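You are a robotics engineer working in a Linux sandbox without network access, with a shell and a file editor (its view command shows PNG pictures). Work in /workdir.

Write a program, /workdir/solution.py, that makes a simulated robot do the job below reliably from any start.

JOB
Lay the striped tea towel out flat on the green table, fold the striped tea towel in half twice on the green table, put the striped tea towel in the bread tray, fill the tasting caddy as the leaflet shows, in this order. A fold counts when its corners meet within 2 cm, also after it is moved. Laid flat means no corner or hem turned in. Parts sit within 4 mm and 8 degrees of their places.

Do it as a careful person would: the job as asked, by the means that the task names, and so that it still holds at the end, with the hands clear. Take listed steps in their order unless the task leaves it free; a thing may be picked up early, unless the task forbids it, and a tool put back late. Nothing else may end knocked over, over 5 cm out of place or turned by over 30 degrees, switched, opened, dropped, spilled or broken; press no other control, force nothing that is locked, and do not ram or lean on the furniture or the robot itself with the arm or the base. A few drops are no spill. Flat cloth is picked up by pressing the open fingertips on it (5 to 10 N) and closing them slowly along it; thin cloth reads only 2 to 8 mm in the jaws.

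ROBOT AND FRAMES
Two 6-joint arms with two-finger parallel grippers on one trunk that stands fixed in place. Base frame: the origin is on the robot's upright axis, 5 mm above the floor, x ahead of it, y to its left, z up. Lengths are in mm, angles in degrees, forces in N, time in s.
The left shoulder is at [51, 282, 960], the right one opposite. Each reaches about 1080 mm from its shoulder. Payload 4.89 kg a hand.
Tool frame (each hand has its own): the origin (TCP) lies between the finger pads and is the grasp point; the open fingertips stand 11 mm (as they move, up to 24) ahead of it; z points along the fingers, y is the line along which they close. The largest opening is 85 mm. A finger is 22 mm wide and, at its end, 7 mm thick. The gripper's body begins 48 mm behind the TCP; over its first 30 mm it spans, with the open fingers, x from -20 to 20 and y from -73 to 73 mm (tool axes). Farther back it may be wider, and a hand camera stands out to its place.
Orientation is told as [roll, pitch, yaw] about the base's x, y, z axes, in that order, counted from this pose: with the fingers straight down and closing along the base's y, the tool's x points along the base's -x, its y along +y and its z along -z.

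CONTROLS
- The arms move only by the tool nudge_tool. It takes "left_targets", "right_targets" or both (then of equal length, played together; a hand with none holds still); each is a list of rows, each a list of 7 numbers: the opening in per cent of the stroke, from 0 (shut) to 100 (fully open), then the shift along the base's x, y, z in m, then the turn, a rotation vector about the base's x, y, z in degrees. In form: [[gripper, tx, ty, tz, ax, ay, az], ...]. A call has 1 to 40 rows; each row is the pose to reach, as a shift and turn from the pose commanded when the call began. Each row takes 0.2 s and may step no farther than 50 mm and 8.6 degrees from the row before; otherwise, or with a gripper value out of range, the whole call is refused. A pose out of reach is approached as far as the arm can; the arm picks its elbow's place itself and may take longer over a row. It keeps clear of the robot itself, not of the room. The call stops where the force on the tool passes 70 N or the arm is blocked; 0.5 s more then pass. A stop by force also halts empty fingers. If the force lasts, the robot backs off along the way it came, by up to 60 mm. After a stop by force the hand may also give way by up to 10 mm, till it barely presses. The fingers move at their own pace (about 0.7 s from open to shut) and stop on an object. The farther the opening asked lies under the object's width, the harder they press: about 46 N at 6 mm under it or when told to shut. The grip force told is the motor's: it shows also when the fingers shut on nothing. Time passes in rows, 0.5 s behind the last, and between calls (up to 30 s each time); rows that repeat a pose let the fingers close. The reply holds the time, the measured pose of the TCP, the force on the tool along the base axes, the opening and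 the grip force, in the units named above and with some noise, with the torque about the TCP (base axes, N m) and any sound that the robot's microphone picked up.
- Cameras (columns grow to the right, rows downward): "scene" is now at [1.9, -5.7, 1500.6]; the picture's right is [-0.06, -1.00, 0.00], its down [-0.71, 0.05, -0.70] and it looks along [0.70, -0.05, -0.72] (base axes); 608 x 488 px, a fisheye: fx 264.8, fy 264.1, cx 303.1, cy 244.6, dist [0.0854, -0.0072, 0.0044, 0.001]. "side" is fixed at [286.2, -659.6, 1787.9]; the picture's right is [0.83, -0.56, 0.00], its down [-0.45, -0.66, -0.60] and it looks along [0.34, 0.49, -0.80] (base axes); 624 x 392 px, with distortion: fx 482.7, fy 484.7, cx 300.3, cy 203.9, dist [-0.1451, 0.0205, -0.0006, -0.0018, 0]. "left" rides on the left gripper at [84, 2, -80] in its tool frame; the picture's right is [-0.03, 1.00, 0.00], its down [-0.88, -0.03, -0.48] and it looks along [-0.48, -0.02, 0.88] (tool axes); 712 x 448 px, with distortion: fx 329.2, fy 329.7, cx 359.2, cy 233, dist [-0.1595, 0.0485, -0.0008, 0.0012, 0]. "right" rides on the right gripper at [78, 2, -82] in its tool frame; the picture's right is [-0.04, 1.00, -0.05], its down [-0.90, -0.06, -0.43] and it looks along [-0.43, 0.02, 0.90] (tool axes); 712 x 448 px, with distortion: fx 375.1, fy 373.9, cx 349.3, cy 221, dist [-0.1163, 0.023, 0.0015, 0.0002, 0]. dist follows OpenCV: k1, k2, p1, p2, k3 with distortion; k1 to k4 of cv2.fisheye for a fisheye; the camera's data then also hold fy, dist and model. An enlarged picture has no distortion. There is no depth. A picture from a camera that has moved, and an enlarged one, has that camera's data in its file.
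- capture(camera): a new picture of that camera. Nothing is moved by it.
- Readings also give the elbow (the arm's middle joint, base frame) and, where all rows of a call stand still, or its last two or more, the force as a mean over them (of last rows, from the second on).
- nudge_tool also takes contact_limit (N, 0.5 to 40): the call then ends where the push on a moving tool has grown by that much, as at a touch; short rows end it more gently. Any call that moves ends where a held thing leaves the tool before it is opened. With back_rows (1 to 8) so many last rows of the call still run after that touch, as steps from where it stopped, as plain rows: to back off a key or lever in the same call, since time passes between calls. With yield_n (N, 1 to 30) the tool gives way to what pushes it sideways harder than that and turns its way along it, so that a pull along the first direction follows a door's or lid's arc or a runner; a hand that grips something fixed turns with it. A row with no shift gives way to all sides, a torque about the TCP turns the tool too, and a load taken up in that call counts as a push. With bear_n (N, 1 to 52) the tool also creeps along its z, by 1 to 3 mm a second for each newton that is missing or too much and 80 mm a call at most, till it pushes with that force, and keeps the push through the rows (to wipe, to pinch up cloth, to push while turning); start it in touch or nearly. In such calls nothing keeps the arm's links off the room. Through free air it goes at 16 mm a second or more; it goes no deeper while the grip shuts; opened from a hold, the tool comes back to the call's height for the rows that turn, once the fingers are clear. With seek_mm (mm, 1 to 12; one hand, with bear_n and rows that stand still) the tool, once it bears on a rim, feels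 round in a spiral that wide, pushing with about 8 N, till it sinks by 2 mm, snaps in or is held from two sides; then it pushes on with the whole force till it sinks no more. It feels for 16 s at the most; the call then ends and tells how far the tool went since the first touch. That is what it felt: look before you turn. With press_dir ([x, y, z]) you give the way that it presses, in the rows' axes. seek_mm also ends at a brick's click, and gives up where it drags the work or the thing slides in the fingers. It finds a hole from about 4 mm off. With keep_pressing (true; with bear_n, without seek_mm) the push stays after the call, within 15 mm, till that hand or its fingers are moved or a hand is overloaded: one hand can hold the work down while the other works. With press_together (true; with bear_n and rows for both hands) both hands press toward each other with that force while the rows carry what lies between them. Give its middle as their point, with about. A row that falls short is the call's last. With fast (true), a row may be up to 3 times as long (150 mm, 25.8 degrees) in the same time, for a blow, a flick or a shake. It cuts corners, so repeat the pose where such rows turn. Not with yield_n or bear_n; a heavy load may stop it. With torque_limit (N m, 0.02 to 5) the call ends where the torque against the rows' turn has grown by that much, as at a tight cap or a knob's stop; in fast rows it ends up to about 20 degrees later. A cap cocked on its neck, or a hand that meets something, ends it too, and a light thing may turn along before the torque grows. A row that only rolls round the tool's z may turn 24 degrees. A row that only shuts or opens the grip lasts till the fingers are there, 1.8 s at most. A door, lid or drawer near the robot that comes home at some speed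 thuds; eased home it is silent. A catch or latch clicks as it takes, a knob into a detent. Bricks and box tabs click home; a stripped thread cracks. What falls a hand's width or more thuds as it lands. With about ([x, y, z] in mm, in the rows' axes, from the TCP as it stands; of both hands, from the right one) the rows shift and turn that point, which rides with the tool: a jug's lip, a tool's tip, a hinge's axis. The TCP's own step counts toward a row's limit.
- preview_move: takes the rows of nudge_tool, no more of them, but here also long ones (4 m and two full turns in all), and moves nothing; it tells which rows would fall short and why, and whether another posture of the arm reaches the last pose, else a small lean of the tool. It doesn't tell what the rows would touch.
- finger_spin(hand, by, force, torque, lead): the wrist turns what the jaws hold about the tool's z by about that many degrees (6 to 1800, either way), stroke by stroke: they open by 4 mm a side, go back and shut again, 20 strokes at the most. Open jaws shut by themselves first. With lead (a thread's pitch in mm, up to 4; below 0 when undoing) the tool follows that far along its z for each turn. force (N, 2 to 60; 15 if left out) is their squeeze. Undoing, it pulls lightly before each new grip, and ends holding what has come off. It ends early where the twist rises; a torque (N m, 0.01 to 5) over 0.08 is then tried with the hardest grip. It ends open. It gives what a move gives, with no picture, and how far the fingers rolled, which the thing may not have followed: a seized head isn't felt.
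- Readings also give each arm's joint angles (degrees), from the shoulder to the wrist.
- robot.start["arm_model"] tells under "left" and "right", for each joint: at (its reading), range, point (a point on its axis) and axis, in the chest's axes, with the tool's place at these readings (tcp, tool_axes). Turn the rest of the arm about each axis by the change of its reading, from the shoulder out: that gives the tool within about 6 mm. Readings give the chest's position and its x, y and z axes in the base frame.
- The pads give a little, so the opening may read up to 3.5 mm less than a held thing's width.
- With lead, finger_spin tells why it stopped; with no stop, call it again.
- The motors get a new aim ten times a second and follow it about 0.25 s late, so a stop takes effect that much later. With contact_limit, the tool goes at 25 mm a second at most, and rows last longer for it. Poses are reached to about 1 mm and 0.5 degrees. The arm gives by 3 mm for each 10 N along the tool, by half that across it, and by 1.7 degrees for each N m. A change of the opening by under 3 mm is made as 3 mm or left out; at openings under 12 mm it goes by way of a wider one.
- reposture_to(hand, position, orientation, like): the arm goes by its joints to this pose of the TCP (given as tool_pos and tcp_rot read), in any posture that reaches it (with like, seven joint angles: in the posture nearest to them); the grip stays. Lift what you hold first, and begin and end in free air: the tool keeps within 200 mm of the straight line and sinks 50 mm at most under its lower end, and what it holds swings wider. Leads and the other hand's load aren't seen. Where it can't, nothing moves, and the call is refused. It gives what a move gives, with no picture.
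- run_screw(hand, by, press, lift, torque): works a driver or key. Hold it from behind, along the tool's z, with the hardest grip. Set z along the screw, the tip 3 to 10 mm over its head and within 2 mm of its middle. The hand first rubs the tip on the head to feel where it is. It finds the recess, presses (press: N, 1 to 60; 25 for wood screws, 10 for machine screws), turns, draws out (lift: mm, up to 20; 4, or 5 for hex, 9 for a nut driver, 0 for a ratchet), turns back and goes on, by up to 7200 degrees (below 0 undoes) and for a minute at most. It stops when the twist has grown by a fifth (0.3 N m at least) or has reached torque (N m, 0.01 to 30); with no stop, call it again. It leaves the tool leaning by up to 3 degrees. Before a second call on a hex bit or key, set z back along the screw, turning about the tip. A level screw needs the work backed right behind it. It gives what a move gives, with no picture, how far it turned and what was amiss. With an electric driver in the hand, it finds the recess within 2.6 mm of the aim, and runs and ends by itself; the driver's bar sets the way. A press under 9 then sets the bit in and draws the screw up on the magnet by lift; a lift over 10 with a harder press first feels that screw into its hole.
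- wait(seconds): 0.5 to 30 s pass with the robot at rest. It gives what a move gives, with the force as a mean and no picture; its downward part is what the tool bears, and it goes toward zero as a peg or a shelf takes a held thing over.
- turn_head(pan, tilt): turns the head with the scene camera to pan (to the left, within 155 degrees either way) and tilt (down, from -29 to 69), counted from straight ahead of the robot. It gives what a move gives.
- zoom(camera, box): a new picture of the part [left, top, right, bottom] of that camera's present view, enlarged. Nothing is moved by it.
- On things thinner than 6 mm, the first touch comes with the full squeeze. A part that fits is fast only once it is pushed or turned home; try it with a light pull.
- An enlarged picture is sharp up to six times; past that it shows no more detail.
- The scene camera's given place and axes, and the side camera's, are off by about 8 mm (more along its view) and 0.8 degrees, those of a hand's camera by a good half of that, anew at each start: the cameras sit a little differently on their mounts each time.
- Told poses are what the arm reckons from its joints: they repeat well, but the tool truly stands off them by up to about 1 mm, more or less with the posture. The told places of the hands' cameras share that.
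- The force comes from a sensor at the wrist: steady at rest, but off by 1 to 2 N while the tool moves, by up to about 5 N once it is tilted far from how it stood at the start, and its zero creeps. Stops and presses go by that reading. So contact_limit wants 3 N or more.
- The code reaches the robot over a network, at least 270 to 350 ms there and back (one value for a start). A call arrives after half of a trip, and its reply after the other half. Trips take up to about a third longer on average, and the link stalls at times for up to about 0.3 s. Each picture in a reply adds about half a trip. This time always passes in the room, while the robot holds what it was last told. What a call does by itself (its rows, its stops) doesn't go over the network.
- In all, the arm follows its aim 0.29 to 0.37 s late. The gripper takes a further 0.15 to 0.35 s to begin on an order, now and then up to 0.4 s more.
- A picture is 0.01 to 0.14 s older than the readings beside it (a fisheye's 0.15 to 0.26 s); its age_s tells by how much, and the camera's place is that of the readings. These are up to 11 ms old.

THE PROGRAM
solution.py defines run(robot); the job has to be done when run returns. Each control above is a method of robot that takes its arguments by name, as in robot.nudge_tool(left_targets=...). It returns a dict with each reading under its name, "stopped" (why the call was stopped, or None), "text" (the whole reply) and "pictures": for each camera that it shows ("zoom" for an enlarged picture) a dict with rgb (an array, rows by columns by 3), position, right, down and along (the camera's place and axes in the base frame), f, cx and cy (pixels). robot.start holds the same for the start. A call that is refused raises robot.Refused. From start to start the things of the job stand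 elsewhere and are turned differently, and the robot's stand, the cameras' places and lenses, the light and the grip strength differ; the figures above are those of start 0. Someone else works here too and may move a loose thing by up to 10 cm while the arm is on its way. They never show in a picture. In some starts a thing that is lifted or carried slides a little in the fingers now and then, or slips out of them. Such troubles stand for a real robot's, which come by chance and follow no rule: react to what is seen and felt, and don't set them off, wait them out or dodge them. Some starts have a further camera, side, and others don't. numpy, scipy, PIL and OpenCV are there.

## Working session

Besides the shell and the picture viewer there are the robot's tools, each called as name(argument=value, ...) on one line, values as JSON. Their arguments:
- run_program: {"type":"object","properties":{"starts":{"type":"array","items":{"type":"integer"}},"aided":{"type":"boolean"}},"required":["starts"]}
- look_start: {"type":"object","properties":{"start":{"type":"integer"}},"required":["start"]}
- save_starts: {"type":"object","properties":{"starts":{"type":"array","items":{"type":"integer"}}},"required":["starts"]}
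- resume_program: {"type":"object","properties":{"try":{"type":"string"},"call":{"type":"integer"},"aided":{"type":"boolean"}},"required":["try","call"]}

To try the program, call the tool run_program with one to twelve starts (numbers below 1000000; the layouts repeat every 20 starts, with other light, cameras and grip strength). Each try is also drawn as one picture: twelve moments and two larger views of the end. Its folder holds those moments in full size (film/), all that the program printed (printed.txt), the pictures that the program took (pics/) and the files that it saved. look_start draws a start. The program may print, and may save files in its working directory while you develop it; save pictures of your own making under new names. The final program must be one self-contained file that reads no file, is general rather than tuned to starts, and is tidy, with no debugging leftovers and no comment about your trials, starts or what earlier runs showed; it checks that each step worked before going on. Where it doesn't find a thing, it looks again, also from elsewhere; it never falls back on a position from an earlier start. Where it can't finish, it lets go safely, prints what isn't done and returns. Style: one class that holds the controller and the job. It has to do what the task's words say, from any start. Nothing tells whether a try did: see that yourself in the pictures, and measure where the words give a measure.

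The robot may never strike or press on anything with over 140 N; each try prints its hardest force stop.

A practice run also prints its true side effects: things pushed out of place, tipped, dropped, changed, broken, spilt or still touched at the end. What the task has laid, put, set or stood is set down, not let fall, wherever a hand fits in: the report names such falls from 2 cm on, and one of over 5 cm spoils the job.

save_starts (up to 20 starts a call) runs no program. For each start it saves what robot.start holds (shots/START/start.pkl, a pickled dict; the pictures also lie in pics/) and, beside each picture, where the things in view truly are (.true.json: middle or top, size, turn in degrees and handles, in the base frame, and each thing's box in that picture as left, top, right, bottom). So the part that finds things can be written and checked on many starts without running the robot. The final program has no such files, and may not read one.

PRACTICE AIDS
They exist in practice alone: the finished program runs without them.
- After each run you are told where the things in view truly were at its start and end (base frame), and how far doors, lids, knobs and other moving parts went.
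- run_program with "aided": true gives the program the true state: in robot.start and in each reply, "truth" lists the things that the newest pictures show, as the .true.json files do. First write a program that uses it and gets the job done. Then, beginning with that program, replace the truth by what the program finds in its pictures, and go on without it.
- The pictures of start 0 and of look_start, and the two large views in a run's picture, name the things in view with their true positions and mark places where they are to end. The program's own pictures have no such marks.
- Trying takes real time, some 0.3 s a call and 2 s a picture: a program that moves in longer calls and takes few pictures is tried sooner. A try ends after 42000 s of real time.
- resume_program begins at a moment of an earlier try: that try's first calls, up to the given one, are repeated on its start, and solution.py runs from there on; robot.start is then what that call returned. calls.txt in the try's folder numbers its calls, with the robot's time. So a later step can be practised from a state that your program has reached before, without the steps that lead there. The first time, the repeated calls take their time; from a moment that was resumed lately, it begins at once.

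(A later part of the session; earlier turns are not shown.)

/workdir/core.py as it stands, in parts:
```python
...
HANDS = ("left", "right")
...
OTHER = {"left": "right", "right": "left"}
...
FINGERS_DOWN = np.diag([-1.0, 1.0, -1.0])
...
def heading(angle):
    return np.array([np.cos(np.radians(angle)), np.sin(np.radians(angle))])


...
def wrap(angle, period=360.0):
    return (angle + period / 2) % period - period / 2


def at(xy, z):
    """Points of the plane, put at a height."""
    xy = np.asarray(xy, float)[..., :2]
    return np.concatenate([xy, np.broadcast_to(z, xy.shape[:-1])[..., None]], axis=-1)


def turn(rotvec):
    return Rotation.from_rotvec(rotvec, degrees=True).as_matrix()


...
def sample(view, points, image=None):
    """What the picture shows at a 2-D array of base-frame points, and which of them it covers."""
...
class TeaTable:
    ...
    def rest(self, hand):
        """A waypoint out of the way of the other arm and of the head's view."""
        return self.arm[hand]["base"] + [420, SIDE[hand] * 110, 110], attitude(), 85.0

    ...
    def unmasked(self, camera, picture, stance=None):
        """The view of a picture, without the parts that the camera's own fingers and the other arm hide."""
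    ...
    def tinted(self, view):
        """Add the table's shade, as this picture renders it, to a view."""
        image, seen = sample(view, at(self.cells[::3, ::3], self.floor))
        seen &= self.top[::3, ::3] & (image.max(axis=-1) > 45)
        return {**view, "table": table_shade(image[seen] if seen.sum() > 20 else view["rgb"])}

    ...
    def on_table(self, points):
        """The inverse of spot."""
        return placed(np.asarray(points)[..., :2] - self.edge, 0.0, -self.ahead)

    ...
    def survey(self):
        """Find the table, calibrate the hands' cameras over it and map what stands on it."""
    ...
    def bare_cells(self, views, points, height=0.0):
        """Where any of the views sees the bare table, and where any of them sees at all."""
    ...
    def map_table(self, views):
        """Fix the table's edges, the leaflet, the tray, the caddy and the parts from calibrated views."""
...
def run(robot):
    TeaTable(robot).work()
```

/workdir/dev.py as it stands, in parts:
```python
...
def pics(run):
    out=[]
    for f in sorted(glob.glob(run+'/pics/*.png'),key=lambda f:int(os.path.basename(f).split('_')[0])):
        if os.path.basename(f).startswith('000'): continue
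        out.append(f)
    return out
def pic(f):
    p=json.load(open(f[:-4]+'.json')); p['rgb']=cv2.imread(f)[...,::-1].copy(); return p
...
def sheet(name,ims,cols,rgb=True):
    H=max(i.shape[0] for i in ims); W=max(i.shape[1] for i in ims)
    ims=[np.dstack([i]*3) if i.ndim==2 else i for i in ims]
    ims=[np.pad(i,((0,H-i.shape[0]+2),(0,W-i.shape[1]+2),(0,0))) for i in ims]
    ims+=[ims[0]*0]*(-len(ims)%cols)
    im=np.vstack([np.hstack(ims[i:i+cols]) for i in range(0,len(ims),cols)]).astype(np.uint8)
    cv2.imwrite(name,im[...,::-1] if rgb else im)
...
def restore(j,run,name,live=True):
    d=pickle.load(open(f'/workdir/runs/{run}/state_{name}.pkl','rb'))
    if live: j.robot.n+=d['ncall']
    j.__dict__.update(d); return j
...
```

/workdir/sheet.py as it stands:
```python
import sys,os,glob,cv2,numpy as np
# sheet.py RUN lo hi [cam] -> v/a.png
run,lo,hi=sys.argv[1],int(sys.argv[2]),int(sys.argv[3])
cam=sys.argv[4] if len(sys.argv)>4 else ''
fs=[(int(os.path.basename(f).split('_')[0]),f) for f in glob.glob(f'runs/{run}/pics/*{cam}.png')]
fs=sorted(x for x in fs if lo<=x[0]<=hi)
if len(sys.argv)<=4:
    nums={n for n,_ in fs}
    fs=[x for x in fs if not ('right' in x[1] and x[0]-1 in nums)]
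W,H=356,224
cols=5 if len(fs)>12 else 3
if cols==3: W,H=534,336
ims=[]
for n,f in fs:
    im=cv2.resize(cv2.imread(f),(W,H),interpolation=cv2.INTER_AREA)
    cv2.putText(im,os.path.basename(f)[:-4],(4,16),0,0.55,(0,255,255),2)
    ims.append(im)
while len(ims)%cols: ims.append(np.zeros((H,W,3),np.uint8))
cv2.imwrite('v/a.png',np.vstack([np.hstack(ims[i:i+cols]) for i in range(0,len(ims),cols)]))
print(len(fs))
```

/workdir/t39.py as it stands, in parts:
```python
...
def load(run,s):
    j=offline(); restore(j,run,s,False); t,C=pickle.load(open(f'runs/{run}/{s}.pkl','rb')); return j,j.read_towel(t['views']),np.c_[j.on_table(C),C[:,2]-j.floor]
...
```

resume_program(try="074_start115", call=337, aided=true)

```text
start 115: the program ran to its end; ended at 965 s after 4 calls; force stops 0; side effects: none; picture: runs/075_start115/film.png
truly, at the start (base frame, mm): striped tea towel middle [772.0, -7.0, 764.0], its own corners [[893.0, -10.0, 746.0], [808.0, 34.0, 746.0], [624.0, -47.0, 746.0], [756.0, 28.0, 794.0]], 20% lying open; green table top [872.0, -2.0, 745.0], turned -95.0 degrees; bread tray top [780.0, 226.0, 750.0], turned -98.0 degrees; strawberry jam jar middle [909.0, -389.0, 765.0], turned 171.0 degrees; spoon pot middle [613.0, -152.0, 767.0], turned 173.0 degrees; marmalade jar middle [774.0, -129.0, 765.0], turned -171.0 degrees; spoon pot middle [914.0, -280.0, 767.0], turned 154.0 degrees; blueberry jam jar middle [597.0, -292.0, 765.0], turned 172.0 degrees; spoon pot middle [682.0, -280.0, 767.0], turned 176.0 degrees; bread tray middle [780.0, 226.0, 760.0], turned -98.0 degrees; plain mini bagel middle [588.0, -493.0, 755.0], turned -148.0 degrees; cocoa mini bagel middle [689.0, -495.0, 755.0], turned -101.0 degrees;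 tasting caddy middle [787.0, -326.0, 755.0], turned -108.0 degrees; folded yellow t-shirt middle [859.0, 578.0, 794.0]
truly, at the end (base frame, mm): striped tea towel middle [766.0, 248.0, 755.0], its own corners [[678.0, 328.0, 757.0], [680.0, 335.0, 763.0], [673.0, 323.0, 761.0], [682.0, 329.0, 751.0]], 26% lying open; green table top [872.0, -2.0, 745.0], turned -95.0 degrees; bread tray top [782.0, 242.0, 750.0], turned -98.0 degrees; strawberry jam jar middle [909.0, -389.0, 765.0], turned 171.0 degrees; spoon pot middle [596.0, -440.0, 762.0], turned 160.0 degrees; marmalade jar middle [661.0, -363.0, 765.0], turned 132.0 degrees; spoon pot middle [830.0, -284.0, 779.0], turned 154.0 degrees; blueberry jam jar middle [597.0, -292.0, 765.0], turned 172.0 degrees; spoon pot middle [814.0, -334.0, 779.0], turned -150.0 degrees; cocoa mini bagel middle [689.0, -495.0, 755.0], turned -101.0 degrees; plain mini bagel middle [588.0, -493.0, 755.0], turned -148.0 degrees; tasting caddy middle [787.0, -326.0, 755.0], turned -108.0 degrees; plain mini bagel middle [727.0, -571.0, 755.0], turned -137.0 degrees; green tea mini bagel middle [588.0, -594.0, 755.0], turned 83.0 degrees; dowel middle [892.0, -555.0, 824.0], turned 148.0 degrees; dowel middle [867.0, -601.0, 824.0], turned 148.0 degrees
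wrist_force: [0.4, -0.7, 1.6]
left_ft_torque: [0.13, 0.04, -0.02]
left_finger_gap: 85.2
left_gripper_force: 0.0
left_joint angles: [-32.7, -10.0, 0.0, 109.8, 99.9, 90.0, -32.7]
left_elbow: [2.0, 373.9, 1379.2]
right_tool_pos: [645.2, -386.9, 868.4]
right_tcp_rot: [-0.2, 0.1, -21.9]
right_wrist_force: [1.5, -0.3, 0.1]
right_ft_torque: [0.04, 0.19, 0.0]
right_finger_gap: 26.4
right_gripper_force: 0.1
right_joint angles: [-9.9, 22.5, 0.0, 105.6, 128.0, 90.2, 12.0]
right_elbow: [222.1, -440.9, 1353.0]
right joints allow a turn about the tool's z of: [160.0, -180.0]
chest position: [0.0, 0.1, 959.9]
chest axes: [[1.0, 0.0, -0.0001], [0.0, 1.0, 0.0], [0.0001, 0.0, 1.0]]
head pan, tilt: [-0.1, 42.1]
stopped in row 6 (right hand): the held thing left the tool; the commanded pose is now the measured one
{'name': 'spoon pot', 'centre': [596.0, -440.0, 762.0], 'size': [34.0, 34.0, 45.0], 'yaw': 160.0, 'tilt': 90, 'foot_top_z': [738.0, 786.0]}
{'name': 'spoon pot', 'centre': [830.0, -284.0, 779.0], 'size': [34.0, 34.0, 45.0], 'yaw': 154.0, 'tilt': 0, 'foot_top_z': [756.0, 801.0]}
{'name': 'spoon pot', 'centre': [814.0, -334.0, 779.0], 'size': [34.0, 34.0, 45.0], 'yaw': -150.0, 'tilt': 0, 'foot_top_z': [756.0, 801.0]}
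taken
{'name': 'spoon pot', 'centre': [596.0, -440.0, 762.0], 'size': [34.0, 34.0, 45.0], 'yaw': 160.0, 'tilt': 90, 'foot_top_z': [738.0, 786.0]}
{'name': 'spoon pot', 'centre': [830.0, -284.0, 779.0], 'size': [34.0, 34.0, 45.0], 'yaw': 154.0, 'tilt': 0, 'foot_top_z': [756.0, 801.0]}
{'name': 'spoon pot', 'centre': [814.0, -334.0, 779.0], 'size': [34.0, 34.0, 45.0], 'yaw': -150.0, 'tilt': 0, 'foot_top_z': [756.0, 801.0]}
taken
{'name': 'spoon pot', 'centre': [596.0, -440.0, 762.0], 'size': [34.0, 34.0, 45.0], 'yaw': 160.0, 'tilt': 90, 'foot_top_z': [738.0, 786.0]}
{'name': 'spoon pot', 'centre': [830.0, -284.0, 779.0], 'size': [34.0, 34.0, 45.0], 'yaw': 154.0, 'tilt': 0, 'foot_top_z': [756.0, 801.0]}
{'name': 'spoon pot', 'centre': [814.0, -334.0, 779.0], 'size': [34.0, 34.0, 45.0], 'yaw': -150.0, 'tilt': 0, 'foot_top_z': [756.0, 801.0]}
taken
{'name': 'spoon pot', 'centre': [596.0, -440.0, 762.0], 'size': [34.0, 34.0, 45.0], 'yaw': 160.0, 'tilt': 90, 'foot_top_z': [738.0, 786.0]}
{'name': 'spoon pot', 'centre': [830.0, -284.0, 779.0], 'size': [34.0, 34.0, 45.0], 'yaw': 154.0, 'tilt': 0, 'foot_top_z': [756.0, 801.0]}
{'name': 'spoon pot', 'centre': [814.0, -334.0, 779.0], 'size': [34.0, 34.0, 45.0], 'yaw': -150.0, 'tilt': 0, 'foot_top_z': [756.0, 801.0]}
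```

```bash
cd /workdir; grep -l "left the tool" runs/*/log.txt | tr '\n' ' '; echo; grep -h "left the tool" runs/0[4-7]*/log.txt | cut -c1-220 | head -50; python3 sheet.py 074_start127 48 110; ls runs/074_start127/pics | grep png | sort -n | tr '\n' ' '
```

```text
runs/039_start42/log.txt runs/039_start43/log.txt runs/049_start43/log.txt runs/050_start51/log.txt runs/051_start45/log.txt runs/051_start46/log.txt runs/051_start53/log.txt runs/051_start54/log.txt runs/053_start53/log.txt runs/054_start53/log.txt runs/055_start55/log.txt runs/055_start56/log.txt runs/055_start57/log.txt runs/055_start59/log.txt runs/055_start60/log.txt runs/057_start53/log.txt runs/058_start62/log.txt runs/058_start66/log.txt runs/058_start68/log.txt runs/058_start70/log.txt runs/059_start72/log.txt runs/059_start73/log.txt runs/059_start74/log.txt runs/059_start79/log.txt runs/059_start80/log.txt runs/059_start87/log.txt runs/061_start84/log.txt runs/062_start84/log.txt runs/073_start103/log.txt runs/073_start107/log.txt runs/073_start108/log.txt runs/073_start109/log.txt runs/073_start112/log.txt runs/073_start58/log.txt 
#277 nudge_tool t=729.6 real=45 L[3] [706.9, 44.8, 798.9] [0, 0, -90] F[-0.3, -0.5, -0.5] g85.1  STOP stopped in row 3 (left hand): the held thing left the tool; the commanded pose is now the 
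#285 nudge_tool t=749.6 real=84 L[3] [658.4, 44.8, 799.1] [0, 0, -90] F[-0.4, -0.8, -1.1] g85.1  STOP stopped in row 3 (left hand): the held thing left the tool; the commanded pose is now the 
#57 nudge_tool t=151.2 real=229 R[11] [702.1, -154.6, 850.0] [0, 0, 14] F[0.2, -0.5, -0.3] g29.2  STOP stopped in row 10 (right hand): the held thing left the tool; the commanded pose is now th
#140 nudge_tool t=367.2 real=746 L[9] [553.8, -14.6, 767.2] [48, 0, -94] F[4.8, -1.4, -3.1] g0.0  STOP stopped in row 9 (left hand): the held thing left the tool; the commanded pose is now the 
#248 nudge_tool t=695.7 real=1728 L[3] [697.0, -64.3, 805.9] [0, 0, -93] F[0.9, -0.3, 0.2] g85.3  STOP stopped in row 3 (left hand): the held thing left the tool; the commanded pose is now the 
#229 nudge_tool t=671.2 real=1802 L[3] [701.9, 29.6, 800.6] [0, 0, -91] F[-0.6, 0.3, 0.1] g85.2  STOP stopped in row 3 (left hand): the held thing left the tool; the commanded pose is now the 
#205 nudge_tool t=586.0 real=1273 L[3] [704.4, -5.3, 814.6] [0, 0, -91] F[0.7, 0.0, -0.1] g85.3  STOP stopped in row 3 (left hand): the held thing left the tool; the commanded pose is now the 
#403 nudge_tool t=1134.4 real=2853 L[3] [781.5, 139.6, 801.9] [0, 0, -83] F[0.4, -0.5, -1.4] g84.8  STOP stopped in row 3 (left hand): the held thing left the tool; the commanded pose is now the 
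#197 nudge_tool t=548.2 real=40 L[3] [729.8, -6.0, 809.2] [0, 0, -91] F[0.5, 0.2, -0.2] g85.3  STOP stopped in row 3 (left hand): the held thing left the tool; the commanded pose is now the 
#197 nudge_tool t=548.0 real=38 L[3] [741.6, -6.5, 812.7] [0, 0, -91] F[0.7, 0.1, -0.4] g85.3  STOP stopped in row 3 (left hand): the held thing left the tool; the commanded pose is now the 
#232 nudge_tool t=645.3 real=258 L[3] [657.4, -3.7, 813.7] [0, 0, -91] F[0.7, 0.5, 0.7] g85.3  STOP stopped in row 3 (left hand): the held thing left the tool; the commanded pose is now the 
#295 nudge_tool t=797.8 real=2331 L[3] [729.6, -48.6, 802.4] [0, 0, -95] F[0.4, 0.3, 0.3] g85.3  STOP stopped in row 3 (left hand): the held thing left the tool; the commanded pose is now the 
#365 nudge_tool t=1124.9 real=2671 L[3] [726.6, 53.0, 792.6] [0, 0, -86] F[0.0, -0.8, -0.5] g85.1  STOP stopped in row 3 (left hand): the held thing left the tool; the commanded pose is now the 
#47 nudge_tool t=130.1 real=188 R[9] [663.5, -250.5, 855.9] [0, 0, 7] F[0.4, 0.4, -0.1] g32.3  STOP stopped in row 5 (right hand): the held thing left the tool; the commanded pose is now the
#283 nudge_tool t=773.5 real=1853 L[3] [740.9, -75.5, 804.6] [0, 0, 84] F[-0.6, 0.3, -0.8] g85.3  STOP stopped in row 3 (left hand): the held thing left the tool; the commanded pose is now the 
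#335 nudge_tool t=991.7 real=1979 L[3] [808.8, 50.8, 796.0] [0, 0, -90] F[0.0, -0.1, -0.5] g84.7  STOP stopped in row 3 (left hand): the held thing left the tool; the commanded pose is now the 
#274 nudge_tool t=743.1 real=1860 L[3] [730.5, -4.4, 791.8] [0, 0, -92] F[0.1, -0.3, -0.3] g85.3  STOP stopped in row 3 (left hand): the held thing left the tool; the commanded pose is now the 
#230 nudge_tool t=637.1 real=277 L[3] [655.2, -4.1, 814.0] [0, 0, -92] F[0.8, 1.0, 0.2] g85.3  STOP stopped in row 3 (left hand): the held thing left the tool; the commanded pose is now the 
#222 nudge_tool t=662.6 real=2383 L[3] [693.6, 6.3, 802.2] [0, 0, -91] F[-0.1, -0.3, -0.9] g85.2  STOP stopped in row 3 (left hand): the held thing left the tool; the commanded pose is now the 
#248 nudge_tool t=730.5 real=2589 L[3] [646.4, 7.0, 806.9] [0, 0, -91] F[-0.5, 0.4, -0.9] g85.2  STOP stopped in row 3 (left hand): the held thing left the tool; the commanded pose is now the 
#152 nudge_tool t=438.9 real=1160 L[3] [697.4, 31.2, 798.8] [0, 0, -91] F[-0.4, -0.2, 0.1] g85.1  STOP stopped in row 3 (left hand): the held thing left the tool; the commanded pose is now the 
#178 nudge_tool t=508.4 real=1438 L[3] [649.0, 32.0, 803.5] [0, 0, -91] F[-0.6, 0.0, 0.0] g85.1  STOP stopped in row 3 (left hand): the held thing left the tool; the commanded pose is now the 
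#549 nudge_tool t=1543.7 real=5350 L[3] [637.9, 122.8, 801.2] [0, 0, -84] F[0.1, 0.0, -0.5] g85.1  STOP stopped in row 3 (left hand): the held thing left the tool; the commanded pose is now the 
#185 nudge_tool t=522.9 real=1410 L[3] [695.2, 17.6, 800.4] [0, 0, -93] F[0.4, 0.0, -0.6] g84.7  STOP stopped in row 3 (left hand): the held thing left the tool; the commanded pose is now the 
#286 nudge_tool t=816.2 real=2441 L[3] [691.5, 73.2, 805.6] [0, 0, -88] F[0.1, 0.3, 0.5] g85.2  STOP stopped in row 3 (left hand): the held thing left the tool; the commanded pose is now the 
#317 nudge_tool t=887.0 real=2623 L[3] [643.4, 71.6, 806.2] [0, 0, -88] F[0.6, -0.1, 0.1] g85.2  STOP stopped in row 3 (left hand): the held thing left the tool; the commanded pose is now the 
#362 nudge_tool t=992.4 real=2856 R[15] [671.5, -309.2, 869.6] [0, 0, -13] F[-0.2, -0.2, 0.7] g30.7  STOP stopped in row 4 (right hand): the held thing left the tool; the commanded pose is now the
#650 nudge_tool t=1861.9 real=5977 L[3] [653.0, 9.6, 811.5] [0, 0, -91] F[1.1, 0.3, 0.3] g85.1  STOP stopped in row 3 (left hand): the held thing left the tool; the commanded pose is now the 
#751 nudge_tool t=2062.1 real=6307 R[26] [648.3, -340.7, 868.4] [0, 0, -8] F[0.4, 0.4, 0.1] g28.8  STOP stopped in row 5 (right hand): the held thing left the tool; the commanded pose is now the
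#705 nudge_tool t=2019.0 real=6256 L[3] [640.2, 57.5, 803.4] [0, 0, -83] F[-0.2, 0.4, 0.6] g85.1  STOP stopped in row 3 (left hand): the held thing left the tool; the commanded pose is now the 
#778 nudge_tool t=2178.4 real=6592 R[11] [867.9, -134.8, 855.1] [0, -10, 10] F[-0.7, -0.4, 0.2] g26.9  STOP stopped in row 7 (right hand): the held thing left the tool; the commanded pose is now the
#170 nudge_tool t=468.1 real=1391 L[3] [588.6, -119.1, 803.9] [27, -18, -95] F[-0.7, -0.6, -0.6] g24.1  STOP stopped in row 3 (left hand): the held thing left the tool; the commanded pose is now the 
#312 nudge_tool t=802.8 real=1951 R[11] [733.1, -342.1, 856.8] [0, -10, 21] F[-0.5, 0.1, -1.2] g28.8  STOP stopped in row 7 (right hand): the held thing left the tool; the commanded pose is now the
#228 nudge_tool t=640.2 real=1806 L[3] [668.0, -95.9, 796.4] [0, 0, -95] F[-0.2, -0.2, -0.3] g85.2  STOP stopped in row 3 (left hand): the held thing left the tool; the commanded pose is now the 
#199 nudge_tool t=631.6 real=526 L[9] [879.4, -23.6, 842.7] [0, -12, -64] F[1.0, -0.3, 0.5] g32.0  STOP stopped in row 6 (left hand): the held thing left the tool; the commanded pose is now the 
#125 nudge_tool t=408.4 real=285 R[39] [748.7, -162.5, 850.1] [0, 0, 4] F[0.4, 0.5, 0.5] g32.5  STOP stopped in row 16 (right hand): the held thing left the tool; the commanded pose is now th
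#251 nudge_tool t=692.6 real=2259 L[3] [708.2, 43.8, 792.6] [0, 0, -90] F[0.5, -0.8, -1.2] g85.3  STOP stopped in row 3 (left hand): the held thing left the tool; the commanded pose is now the 
#279 nudge_tool t=763.0 real=2530 L[3] [660.1, 44.1, 797.7] [0, 0, -91] F[0.1, -1.7, -1.5] g85.3  STOP stopped in row 3 (left hand): the held thing left the tool; the commanded pose is now the 
#169 nudge_tool t=471.8 real=1367 L[3] [922.0, -74.8, 803.2] [22, -10, -97] F[1.0, -1.4, -0.8] g14.3 R[3] [981.6, -285.9, 818.7] [-4, -1, 85] F[0.1, -0.3, 0.0] g13.9  STOP stopped in row 3 (left hand): the held thing lef
#243 nudge_tool t=697.6 real=2414 L[3] [640.4, 124.8, 800.2] [0, 0, -84] F[0.1, 0.5, -0.6] g85.2  STOP stopped in row 3 (left hand): the held thing left the tool; the commanded pose is now the 
#200 nudge_tool t=592.8 real=1979 L[3] [698.1, 9.0, 808.8] [0, 0, -90] F[-0.3, 0.4, -1.7] g85.1  STOP stopped in row 3 (left hand): the held thing left the tool; the commanded pose is now the 
#228 nudge_tool t=665.0 real=2216 L[3] [650.4, 9.3, 809.8] [0, 0, -91] F[-0.7, 0.1, -1.7] g85.1  STOP stopped in row 3 (left hand): the held thing left the tool; the commanded pose is now the 
#282 nudge_tool t=720.8 real=2125 R[11] [898.3, -175.1, 864.4] [0, -10, 8] F[0.1, 0.2, 0.8] g30.8  STOP stopped in row 5 (right hand): the held thing left the tool; the commanded pose is now the
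#679 nudge_tool t=1680.7 real=3783 L[3] [697.6, 29.1, 808.4] [0, 0, -89] F[0.1, 0.7, -0.7] g85.2  STOP stopped in row 3 (left hand): the held thing left the tool; the commanded pose is now the 
#752 nudge_tool t=1884.4 real=4519 L[3] [590.1, -76.1, 818.6] [18, -16, -91] F[0.4, 1.4, -1.5] g23.1  STOP stopped in row 3 (left hand): the held thing left the tool; the commanded pose is now the 
#887 nudge_tool t=2256.8 real=5710 L[13] [800.5, 164.8, 771.4] [0, 0, -91] F[-1.4, 1.4, 2.4] g14.1 R[13] [798.1, -111.5, 772.2] [0, 0, 89] F[-0.7, -1.8, 1.0] g15.9 {'bear_n': 10, 'press_dir': [0, 0, -1]} STOP stopped in 
#1206 nudge_tool t=3167.8 real=8530 L[38] [609.3, 117.7, 1114.9] [20, -23, -93] F[0.9, 1.0, -0.3] g0.0 R[38] [695.1, -89.1, 1130.0] [28, 18, -30] F[-0.9, -1.0, -0.3] g2.4  STOP stopped in row 26 (left hand): the held thi
17
000_left.png 000_right.png 000_scene.png 000_side.png 004_scene.png 005_zoom.png 008_left.png 009_right.png 012_left.png 013_right.png 015_left.png 017_right.png 020_left.png 021_right.png 024_left.png 025_right.png 028_left.png 029_right.png 049_left.png 054_left.png 055_right.png 057_left.png 059_right.png 062_left.png 063_right.png 067_right.png 069_right.png 080_right.png 083_right.png 085_left.png 086_right.png 089_left.png 090_right.png 094_right.png 096_right.png 099_right.png 101_left.png 102_right.png 106_right.png 108_right.png 111_left.png 112_right.png 114_left.png 115_right.png 119_right.png 121_right.png 124_right.png 126_left.png 127_right.png 131_right.png 133_right.png 135_left.png 136_right.png 139_left.png 140_right.png 143_right.png 146_right.png 148_right.png 150_left.png 151_right.png 155_right.png 157_right.png 159_left.png 160_right.png 163_left.png 164_right.png 167_right.png 170_right.png 172_right.png 174_left.png 175_right.png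 179_right.png 181_right.png 183_left.png 184_right.png 186_left.png 187_right.png 191_right.png 193_right.png 195_right.png 197_left.png 198_right.png 201_left.png 202_right.png 204_left.png 205_right.png 207_left.png 208_right.png 210_left.png 211_right.png 213_left.png 214_right.png 217_left.png 218_right.png 220_left.png 221_right.png 223_left.png 224_right.png 226_left.png 227_right.png 229_left.png 230_right.png 232_left.png 233_right.png 236_left.png 237_right.png 239_left.png 240_right.png 242_left.png 243_right.png 245_left.png 246_right.png 248_left.png 249_right.png 251_left.png 252_right.png 254_left.png 256_right.png 258_left.png 259_right.png 
```

View /workdir/v/a.png

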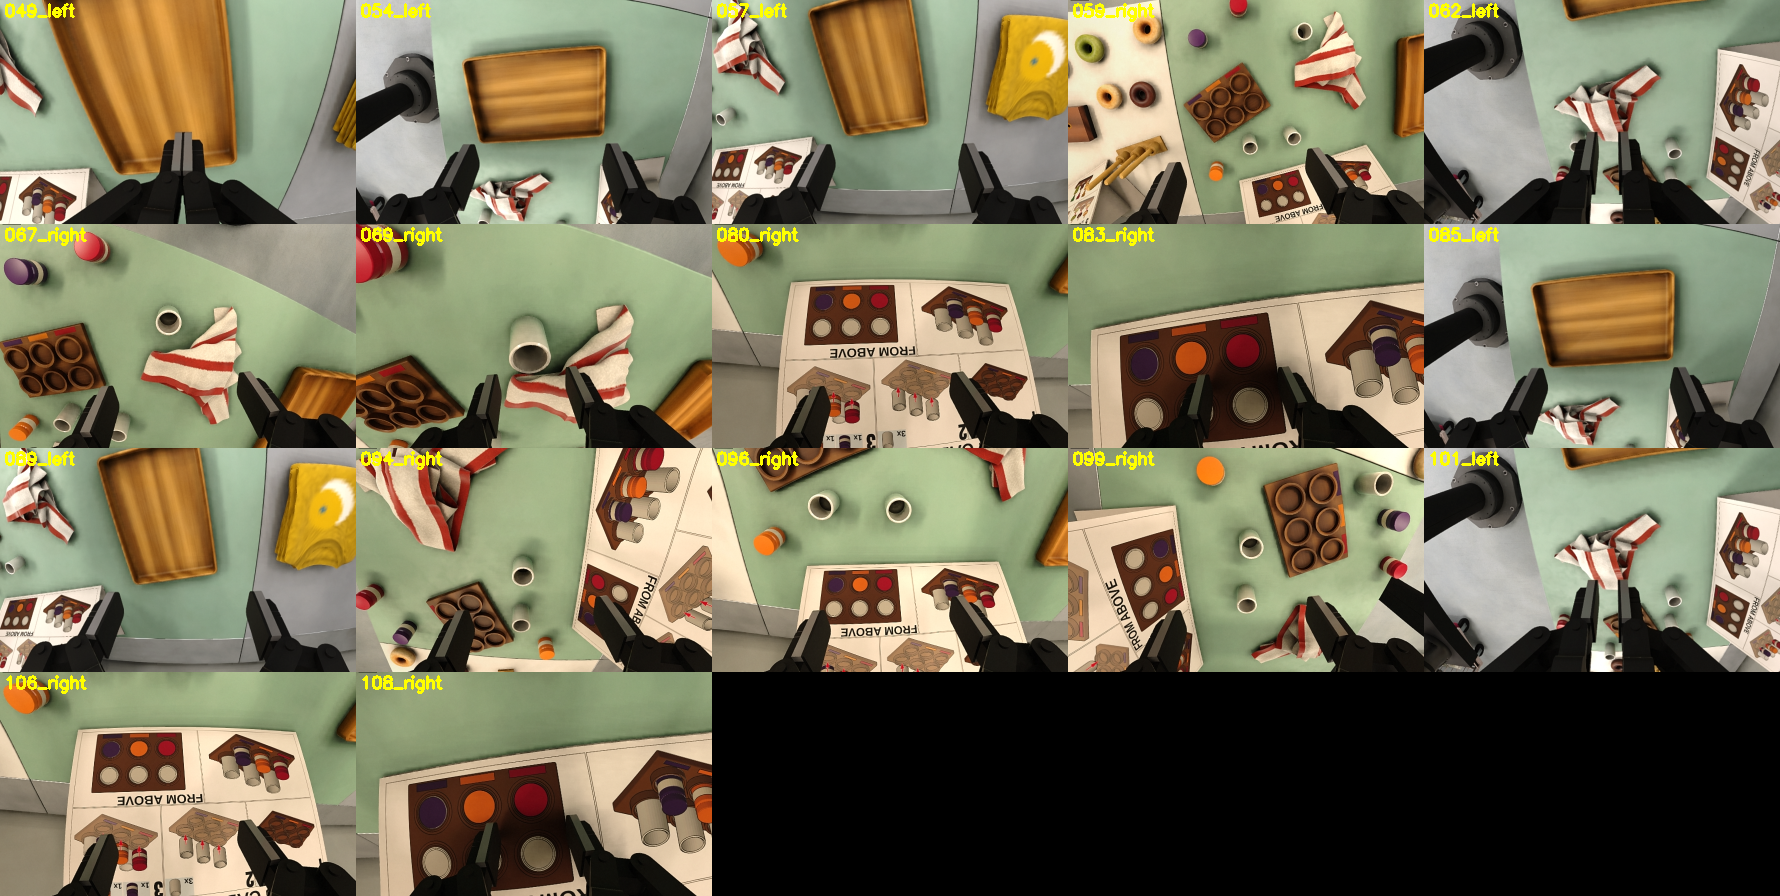

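```bash
cd /workdir; cat s99.py | head -60; cat fake.py | head -60; cat src/b_calib.py
```

```text
import sys; sys.path.insert(0,"/workdir")
from exp import *
class K(J):
    def carry_line(s,holds,*st,**o):
        r=super().carry_line(holds,*st,**o); snap(s,'line'); s.film=('line',); s.debug('line'); return r
    def pinch(s,holds,op):
        s.robot.log('HOLDS',short(holds),[s.on_table(h) for h in holds.values()])
        r=super().pinch(holds,op); snap(s,'pinch'); return r
def run(robot):
    r,j=resume(robot,'068_start99','room',806,K)
    j.things_moved=lambda v:False; r.log('BED',j.bed,j.bed_depth,j.floor)
    t=j.see_towel(); Q=j.spread_corners(t); r.log('Q',j.on_table(Q),skew(Q))
    length,width=side_lengths(Q).mean(axis=1)
    j.halve(t); t=j.see_towel(130.); j.misfit(t,length/2,width)
"""kinematic stand-in for the robot: checks rows, reach, arm gap"""
from dj import *
class Fake:
    class Refused(Exception): pass
    truth=None; n=0
    def __init__(s,quiet=False): s.start=pickle.load(open('/workdir/shots/0/start.pkl','rb')); s.quiet=quiet; s.t=0; s.bad=[]
    def log(s,*a): pass
    def nudge_tool(s,**kw):
        j=s.j; out={'stopped':None,'text':''}; P={h:(*j.aim[h],j.opening[h]) for h in HANDS}; worst=[1e3,1e3,0,0]
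        hs=[h for h in HANDS if h+'_targets' in kw]
        for k in range(len(kw[hs[0]+'_targets'])):
            for h in hs:
                r=np.array(kw[h+'_targets'][k]); new=(j.aim[h][0]+r[1:4]*1000,turn(r[4:])@j.aim[h][1],r[0]*.85)
                assert dist(new[0],P[h][0])<=50 and np.linalg.norm(turn_between(P[h][1],new[1]))<=8.6
                P[h]=new; worst[0]=min(worst[0],j.slack(h,*new[:2])); worst[2]=max(worst[2],abs(j.wrist_yaw(h,*new[:2])-j.straight(h,*new[:2]))); worst[3]=max(worst[3],np.degrees(np.arccos(min(1,-new[1][2,2]))))
            worst[1]=min(worst[1],ball_gap(*(j.balls(h,*P[h]) for h in HANDS))); s.t+=.2
            if kw.get('contact_limit') and len(hs)==2 and dist(*(P[h][0]+24*P[h][1][:,2] for h in HANDS))>s.D: out['stopped']='taut'; break
        for h in hs:
            out[h+'_tool_pos']=P[h][0]; out[h+'_tcp_rot']=Rotation.from_matrix(P[h][1]@FINGERS_DOWN).as_euler('xyz',degrees=True); out[h+'_wrist_force']=[0,0,kw.get('bear_n',0)]; out[h+'_finger_gap']=max(P[h][2],3)
        if worst[0]<2 or worst[1]<5 or worst[2]>170: s.bad.append((s.n,np.round(worst).tolist()))
        if not s.quiet: print(s.n,k+1,np.round(worst),[P[h][0].round().tolist() for h in hs])
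        s.n+=1
        return out
def fake(run,name,quiet=False,cls=TeaTable):
    f=Fake(quiet); j=cls(f); f.j=j; f.D=300; return restore(j,run,name,False)


def meet(origin_a, rays_a, origin_b, rays_b):
    """Where pairs of rays pass closest, and by how much they miss each other."""
    normal = np.cross(rays_a, rays_b)
    size = np.maximum(np.linalg.norm(normal, axis=-1, keepdims=True), 1e-6)
    between = origin_b - origin_a
    miss = np.sum(between * normal / size, axis=-1, keepdims=True)
    along = np.sum(np.cross(between, rays_b) * normal, axis=-1, keepdims=True) / size ** 2
    return origin_a + along * rays_a + miss * normal / size / 2, miss[..., 0]


def on_plane(view, pixels, height):
    directions = rays(view, pixels)
    return (view["origin"] + directions * (height - view["origin"][2]) / directions[:, 2:])[:, :2]


def landmarks(view, height):
    """Pixels and descriptors of marks in a picture, taken from above so that all views of them agree."""
    middle = on_plane(view, view["centre"], height)[0]
    low, step = middle - 380, 0.7
    image, seen = sample(view, at(grid(low, middle + 380, step), height))
    grey = cv2.cvtColor(image, cv2.COLOR_RGB2GRAY)
    sift = cv2.SIFT_create(2500, contrastThreshold=0.008)
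    keys = {key.pt: key for key in sift.detect(grey, cv2.erode(seen.astype(np.uint8), np.ones((15, 15))))}
    keys, descriptors = sift.compute(grey, [cv2.KeyPoint(*k.pt, k.size, 0, k.response, k.octave) for k in keys.values()])
    return project(view, at(low + step * np.array([key.pt for key in keys]), height)), descriptors


def calibrate(shots, height):
    """Mount errors that make the rays to common marks meet, and those marks; shots are (camera, picture)."""
    cameras = sorted({camera for camera, _ in shots})
    views = [make_view(picture) for _, picture in shots]
    marks = [landmarks(view, height) for view in views]
    pairs = []
    for a, b in itertools.combinations(range(len(shots)), 2):
        found = [(m.queryIdx, m.trainIdx) for m, n in cv2.BFMatcher().knnMatch(marks[a][1], marks[b][1], k=2)
                 if m.distance < 0.75 * n.distance]
        if len(found) >= 5:
            ray_a, ray_b = (rays(views[i], marks[i][0][np.array(found)[:, k]]) for k, i in enumerate((a, b)))
            points, miss = meet(views[a]["origin"], ray_a, views[b]["origin"], ray_b)
            good = (abs(miss) < 25) & (abs(points[:, 2] - height) < 150)
            pairs.append((a, ray_a[good] @ views[a]["axes"].T, b, ray_b[good] @ views[b]["axes"].T))

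    def crossings(errors):
        moved = [make_view(picture, errors.reshape(-1, 6)[cameras.index(camera)]) for camera, picture in shots]
        met = [meet(moved[a]["origin"], ray_a @ moved[a]["axes"], moved[b]["origin"], ray_b @ moved[b]["axes"])
               for a, ray_a, b, ray_b in pairs]
        return np.concatenate([m[0] for m in met]), np.concatenate([m[1] for m in met])

    spread = np.tile([5.0, 5.0, 7.0, 0.6, 0.6, 0.6], len(cameras))
    errors = np.zeros(len(spread))
    for scale in (5.0, 1.0, 0.4):
        errors = optimize.least_squares(lambda e: np.r_[crossings(e)[1], 0.4 * e / spread], errors,
                                        loss="cauchy", f_scale=scale, x_scale=spread).x
    points, miss = crossings(errors)
    return dict(zip(cameras, errors.reshape(-1, 6))), points[abs(miss) < 0.7]
```

save_starts(starts=[113,114,115,116,117,118,119,120,121,122,123,127])

```text
shots/113: start.pkl, pics/000_scene.true.json, pics/000_right.true.json, pics/000_left.true.json, pics/000_side.true.json
shots/114: start.pkl, pics/000_scene.true.json, pics/000_right.true.json, pics/000_left.true.json, pics/000_side.true.json
shots/115: start.pkl, pics/000_scene.true.json, pics/000_right.true.json, pics/000_left.true.json, pics/000_side.true.json
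shots/116: start.pkl, pics/000_scene.true.json, pics/000_right.true.json, pics/000_left.true.json, pics/000_side.true.json
shots/117: start.pkl, pics/000_scene.true.json, pics/000_right.true.json, pics/000_left.true.json, pics/000_side.true.json
shots/118: start.pkl, pics/000_scene.true.json, pics/000_right.true.json, pics/000_left.true.json, pics/000_side.true.json
shots/119: start.pkl, pics/000_scene.true.json, pics/000_right.true.json, pics/000_left.true.json, pics/000_side.true.json
shots/120: start.pkl, pics/000_scene.true.json, pics/000_right.true.json, pics/000_left.true.json, pics/000_side.true.json
shots/121: start.pkl, pics/000_scene.true.json, pics/000_right.true.json, pics/000_left.true.json, pics/000_side.true.json
shots/122: start.pkl, pics/000_scene.true.json, pics/000_right.true.json, pics/000_left.true.json, pics/000_side.true.json
shots/123: start.pkl, pics/000_scene.true.json, pics/000_right.true.json, pics/000_left.true.json, pics/000_side.true.json
shots/127: start.pkl, pics/000_scene.true.json, pics/000_right.true.json, pics/000_left.true.json, pics/000_side.true.json
```

```bash
cd /workdir; ls shots | tr '\n' ' '; cat runs/074_start127/pics/008_left.json; ls shots/127 shots/127/pics; head -c 2500 shots/127/pics/*scene.true.json
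```

```text
0 1 10 11 113 114 115 116 117 118 119 12 120 121 122 123 127 13 14 15 16 17 18 19 2 3 4 5 6 7 8 9 {"position": [694.1, 110.8, 1149.2], "right": [0.1369, 0.989, -0.0559], "down": [0.9039, -0.1016, 0.4154], "along": [0.4052, -0.1074, -0.9079], "f": 388.2, "cx": 358.5, "cy": 213.8, "fy": 387.0, "dist": [-0.1789, 0.0306, 0.001, -0.0001, 0], "model": "radial", "age_s": 0.045}shots/127:
pics
start.pkl

shots/127/pics:
000_left.json
000_left.png
000_left.true.json
000_right.json
000_right.png
000_right.true.json
000_scene.json
000_scene.png
000_scene.true.json
000_side.json
000_side.png
000_side.true.json
{"time_s": 0.0, "things": [{"name": "striped tea towel", "centre": [770.0, -120.0, 747.0], "corners": [[806.0, -226.0, 744.0], [891.0, -66.0, 741.0], [722.0, -65.0, 739.0], [649.0, -113.0, 744.0]], "top_z": 779.0, "own_corners": [[891.0, -66.0, 741.0], [789.0, -95.0, 732.0], [660.0, -137.0, 732.0], [789.0, -89.0, 774.0]], "lies_open": 0.19, "box": [268, 164, 315, 202]}, {"name": "green table", "top": [901.0, -70.0, 731.0], "size": [890.0, 590.0], "yaw": -95.0}, {"name": "bread tray", "top": [857.0, 142.0, 736.0], "size": [183.0, 270.0], "yaw": -86.0}, {"name": "strawberry jam jar", "centre": [618.0, -327.0, 751.0], "size": [35.0, 35.0, 41.0], "yaw": 173.0, "tilt": 0, "foot_top_z": [731.0, 772.0], "box": [344, 188, 354, 201]}, {"name": "spoon pot", "centre": [921.0, -249.0, 754.0], "size": [35.0, 35.0, 46.0], "yaw": 158.0, "tilt": 0, "foot_top_z": [731.0, 777.0], "box": [308, 146, 316, 158]}, {"name": "marmalade jar", "centre": [986.0, -453.0, 751.0], "size": [35.0, 35.0, 41.0], "yaw": 148.0, "tilt": 0, "foot_top_z": [731.0, 772.0], "box": [344, 135, 352, 145]}, {"name": "spoon pot", "centre": [923.0, -354.0, 754.0], "size": [35.0, 35.0, 46.0], "yaw": 163.0, "tilt":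 0, "foot_top_z": [731.0, 777.0], "box": [329, 143, 336, 154]}, {"name": "blueberry jam jar", "centre": [668.0, -420.0, 751.0], "size": [35.0, 35.0, 41.0], "yaw": 176.0, "tilt": 0, "foot_top_z": [731.0, 772.0], "box": [360, 176, 371, 189]}, {"name": "spoon pot", "centre": [690.0, -204.0, 754.0], "size": [35.0, 35.0, 46.0], "yaw": 173.0, "tilt": 0, "foot_top_z": [731.0, 777.0], "box": [311, 180, 319, 194]}, {"name": "plain mini bagel", "centre": [621.0, -528.0, 742.0], "size": [63.0, 60.0, 23.0], "yaw": -133.0, "tilt": 0, "foot_top_z": [731.0, 754.0], "box": [385, 181, 399, 194]}, {"name": "green tea mini bagel", "centre": [628.0, -678.0, 742.0], "size": [63.0, 60.0, 23.0], "yaw": 71.0, "tilt": 0, "foot_top_z": [731.0, 754.0], "box": [413, 176, 427, 188]}, {"name": "cocoa mini bagel", "centre": [758.0, -581.0, 742.0], "size": [63.0, 60.0, 23.0], "yaw": -60.0, "tilt": 0, "foot_top_z": [731.0, 754.0], "box": [383, 161, 396, 172]}, {"name": "bread tray", "centre": [857.0, 142.0, 747.0], "size": [193.0, 281.0, 32.0], "yaw": -86.0, "tilt": 0, "foot_top_z": [731.0, 763.0], "box": [205, 152, 258, 208]}, {"name": "tasting caddy", "centre": [821.0, -390.0, 741.0], "size": [169.0, 121.0, 21.0], "yaw": -66.0, "tilt": 0, "foot_top_z": [731.0, 752.0], "box": [324, 150, 368, 180]}, {"name": "plain mini bagel", 
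```

```bash
cd /workdir; cat > rp.py <<'E'
"""offline replay of a run's survey from its pictures"""
from dj import *
class Replay:
    class Refused(Exception): pass
    truth=None; n=0
    def __init__(s,run):
        s.no=int(run.split('start')[1]); s.run=run
        f=f'/workdir/shots/{s.no}/start.pkl'
        s.start=pickle.load(open(f,'rb'))
        s.files=pics('/workdir/runs/'+run); s.k=0; s.t0=time.time()
        T=json.load(open(f'/workdir/shots/{s.no}/pics/000_scene.true.json'))['things']
        s.things=T; s.table=[t for t in T if t['name']=='green table'][0]
    def log(s,*a): pass
    def turn_head(s,**k): return {}
    def seek(s,n): s.k=[int(os.path.basename(f).split('_')[0]) for f in s.files].index(n)
    def capture(s,camera):
        f=s.files[s.k]; s.k+=1; assert camera in f,(camera,f); return {'pictures':{camera:pic(f)}}
    def zoom(s,**k): return s.capture('zoom')
    def nudge_tool(s,**kw):
        j=s.j; out={'stopped':None,'text':''}
        for h in HANDS:
            if h+'_targets' in kw:
                r=np.array(kw[h+'_targets'][-1]); out[h+'_tool_pos']=j.aim[h][0]+r[1:4]*1000
                out[h+'_tcp_rot']=Rotation.from_matrix(turn(r[4:])@j.aim[h][1]@FINGERS_DOWN).as_euler('xyz',degrees=True); out[h+'_finger_gap']=r[0]*.85
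        return out
class P(TeaTable):
    def touch_edge(s,bare):
        t=s.robot.table; s.ahead=wrap(t['yaw']+90,180); s.edge=np.array(t['top'][:2])-300*heading(s.ahead)
    def touch_table(s,bare): s.seen_floor=s.floor; s.floor=s.robot.table['top'][2]
    def view(s,n):
        s.robot.seek(n); f=s.robot.files[s.robot.k]; h='left' if 'left' in os.path.basename(f) else 'right'; p=pic(f)
        st=s.robot.start; c=st['pictures'][h]; R0=Rotation.from_euler('xyz',st[h+'_tcp_rot'],degrees=True).as_matrix()@FINGERS_DOWN
        A=lambda c:np.array([c['right'],c['down'],c['along']]).T
        R=A(p)@A(c).T@R0; pos=np.array(p['position'])-R@R0.T@(np.array(c['position'])-st[h+'_tool_pos'])
        stance={h:(pos,R,85.),OTHER[h]:s.rest(OTHER[h])}
        return s.tinted(s.unmasked(h,p,stance))
def replay(run,cls=P):
    r=Replay(run); j=cls(r); r.j=j; return j
def surveyed(run,fresh=False):
    j=replay(run); f=f'/workdir/runs/{run}/survey.pkl'
    if fresh or not os.path.exists(f):
        keep={}
        j.map_table=lambda v:(keep.update(views=v,pre={k:x for k,x in j.__dict__.items() if k!='robot' and not callable(x)}))
        j.survey(); del j.map_table; pickle.dump(keep,open(f,'wb'))
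    d=pickle.load(open(f,'rb')); j.__dict__.update(d['pre']); return j,d['views']
E
cat > t61.py <<'E'
from rp import *
j,views=surveyed('074_start127')
j.see_things=lambda:print('see_things')
top0=j.top.copy()
j.map_table(views)
print(j.floor,j.seen_floor,j.breadth,j.on_table(j.cells[j.top])[:,0].max(),j.leaflet.max(),[(p['kind'],p['place'].round()) for p in j.parts])
bare=j.bare_cells(views,j.cells)[0]
ims=[np.dstack([bare*255,j.top*255,top0*255])]+[np.where(j.bare_cells([v],j.cells)[0][...,None],[0,0,255],sample(v,at(j.cells,j.floor))[0]) for v in views]
sheet('v/a.png',[i[::-1].transpose(1,0,2)[::-1] for i in ims],3)
E
python3 t61.py
```

```text
731.0 732.7084164075294 895.3591023925752 597.4896581178307 0.0 [('pot', array([ 921., -249.])), ('pot', array([ 690., -205.])), ('pot', array([ 923., -354.])), ('red', array([ 618., -327.])), ('orange', array([1054., -301.])), ('purple', array([ 668., -421.]))]
```

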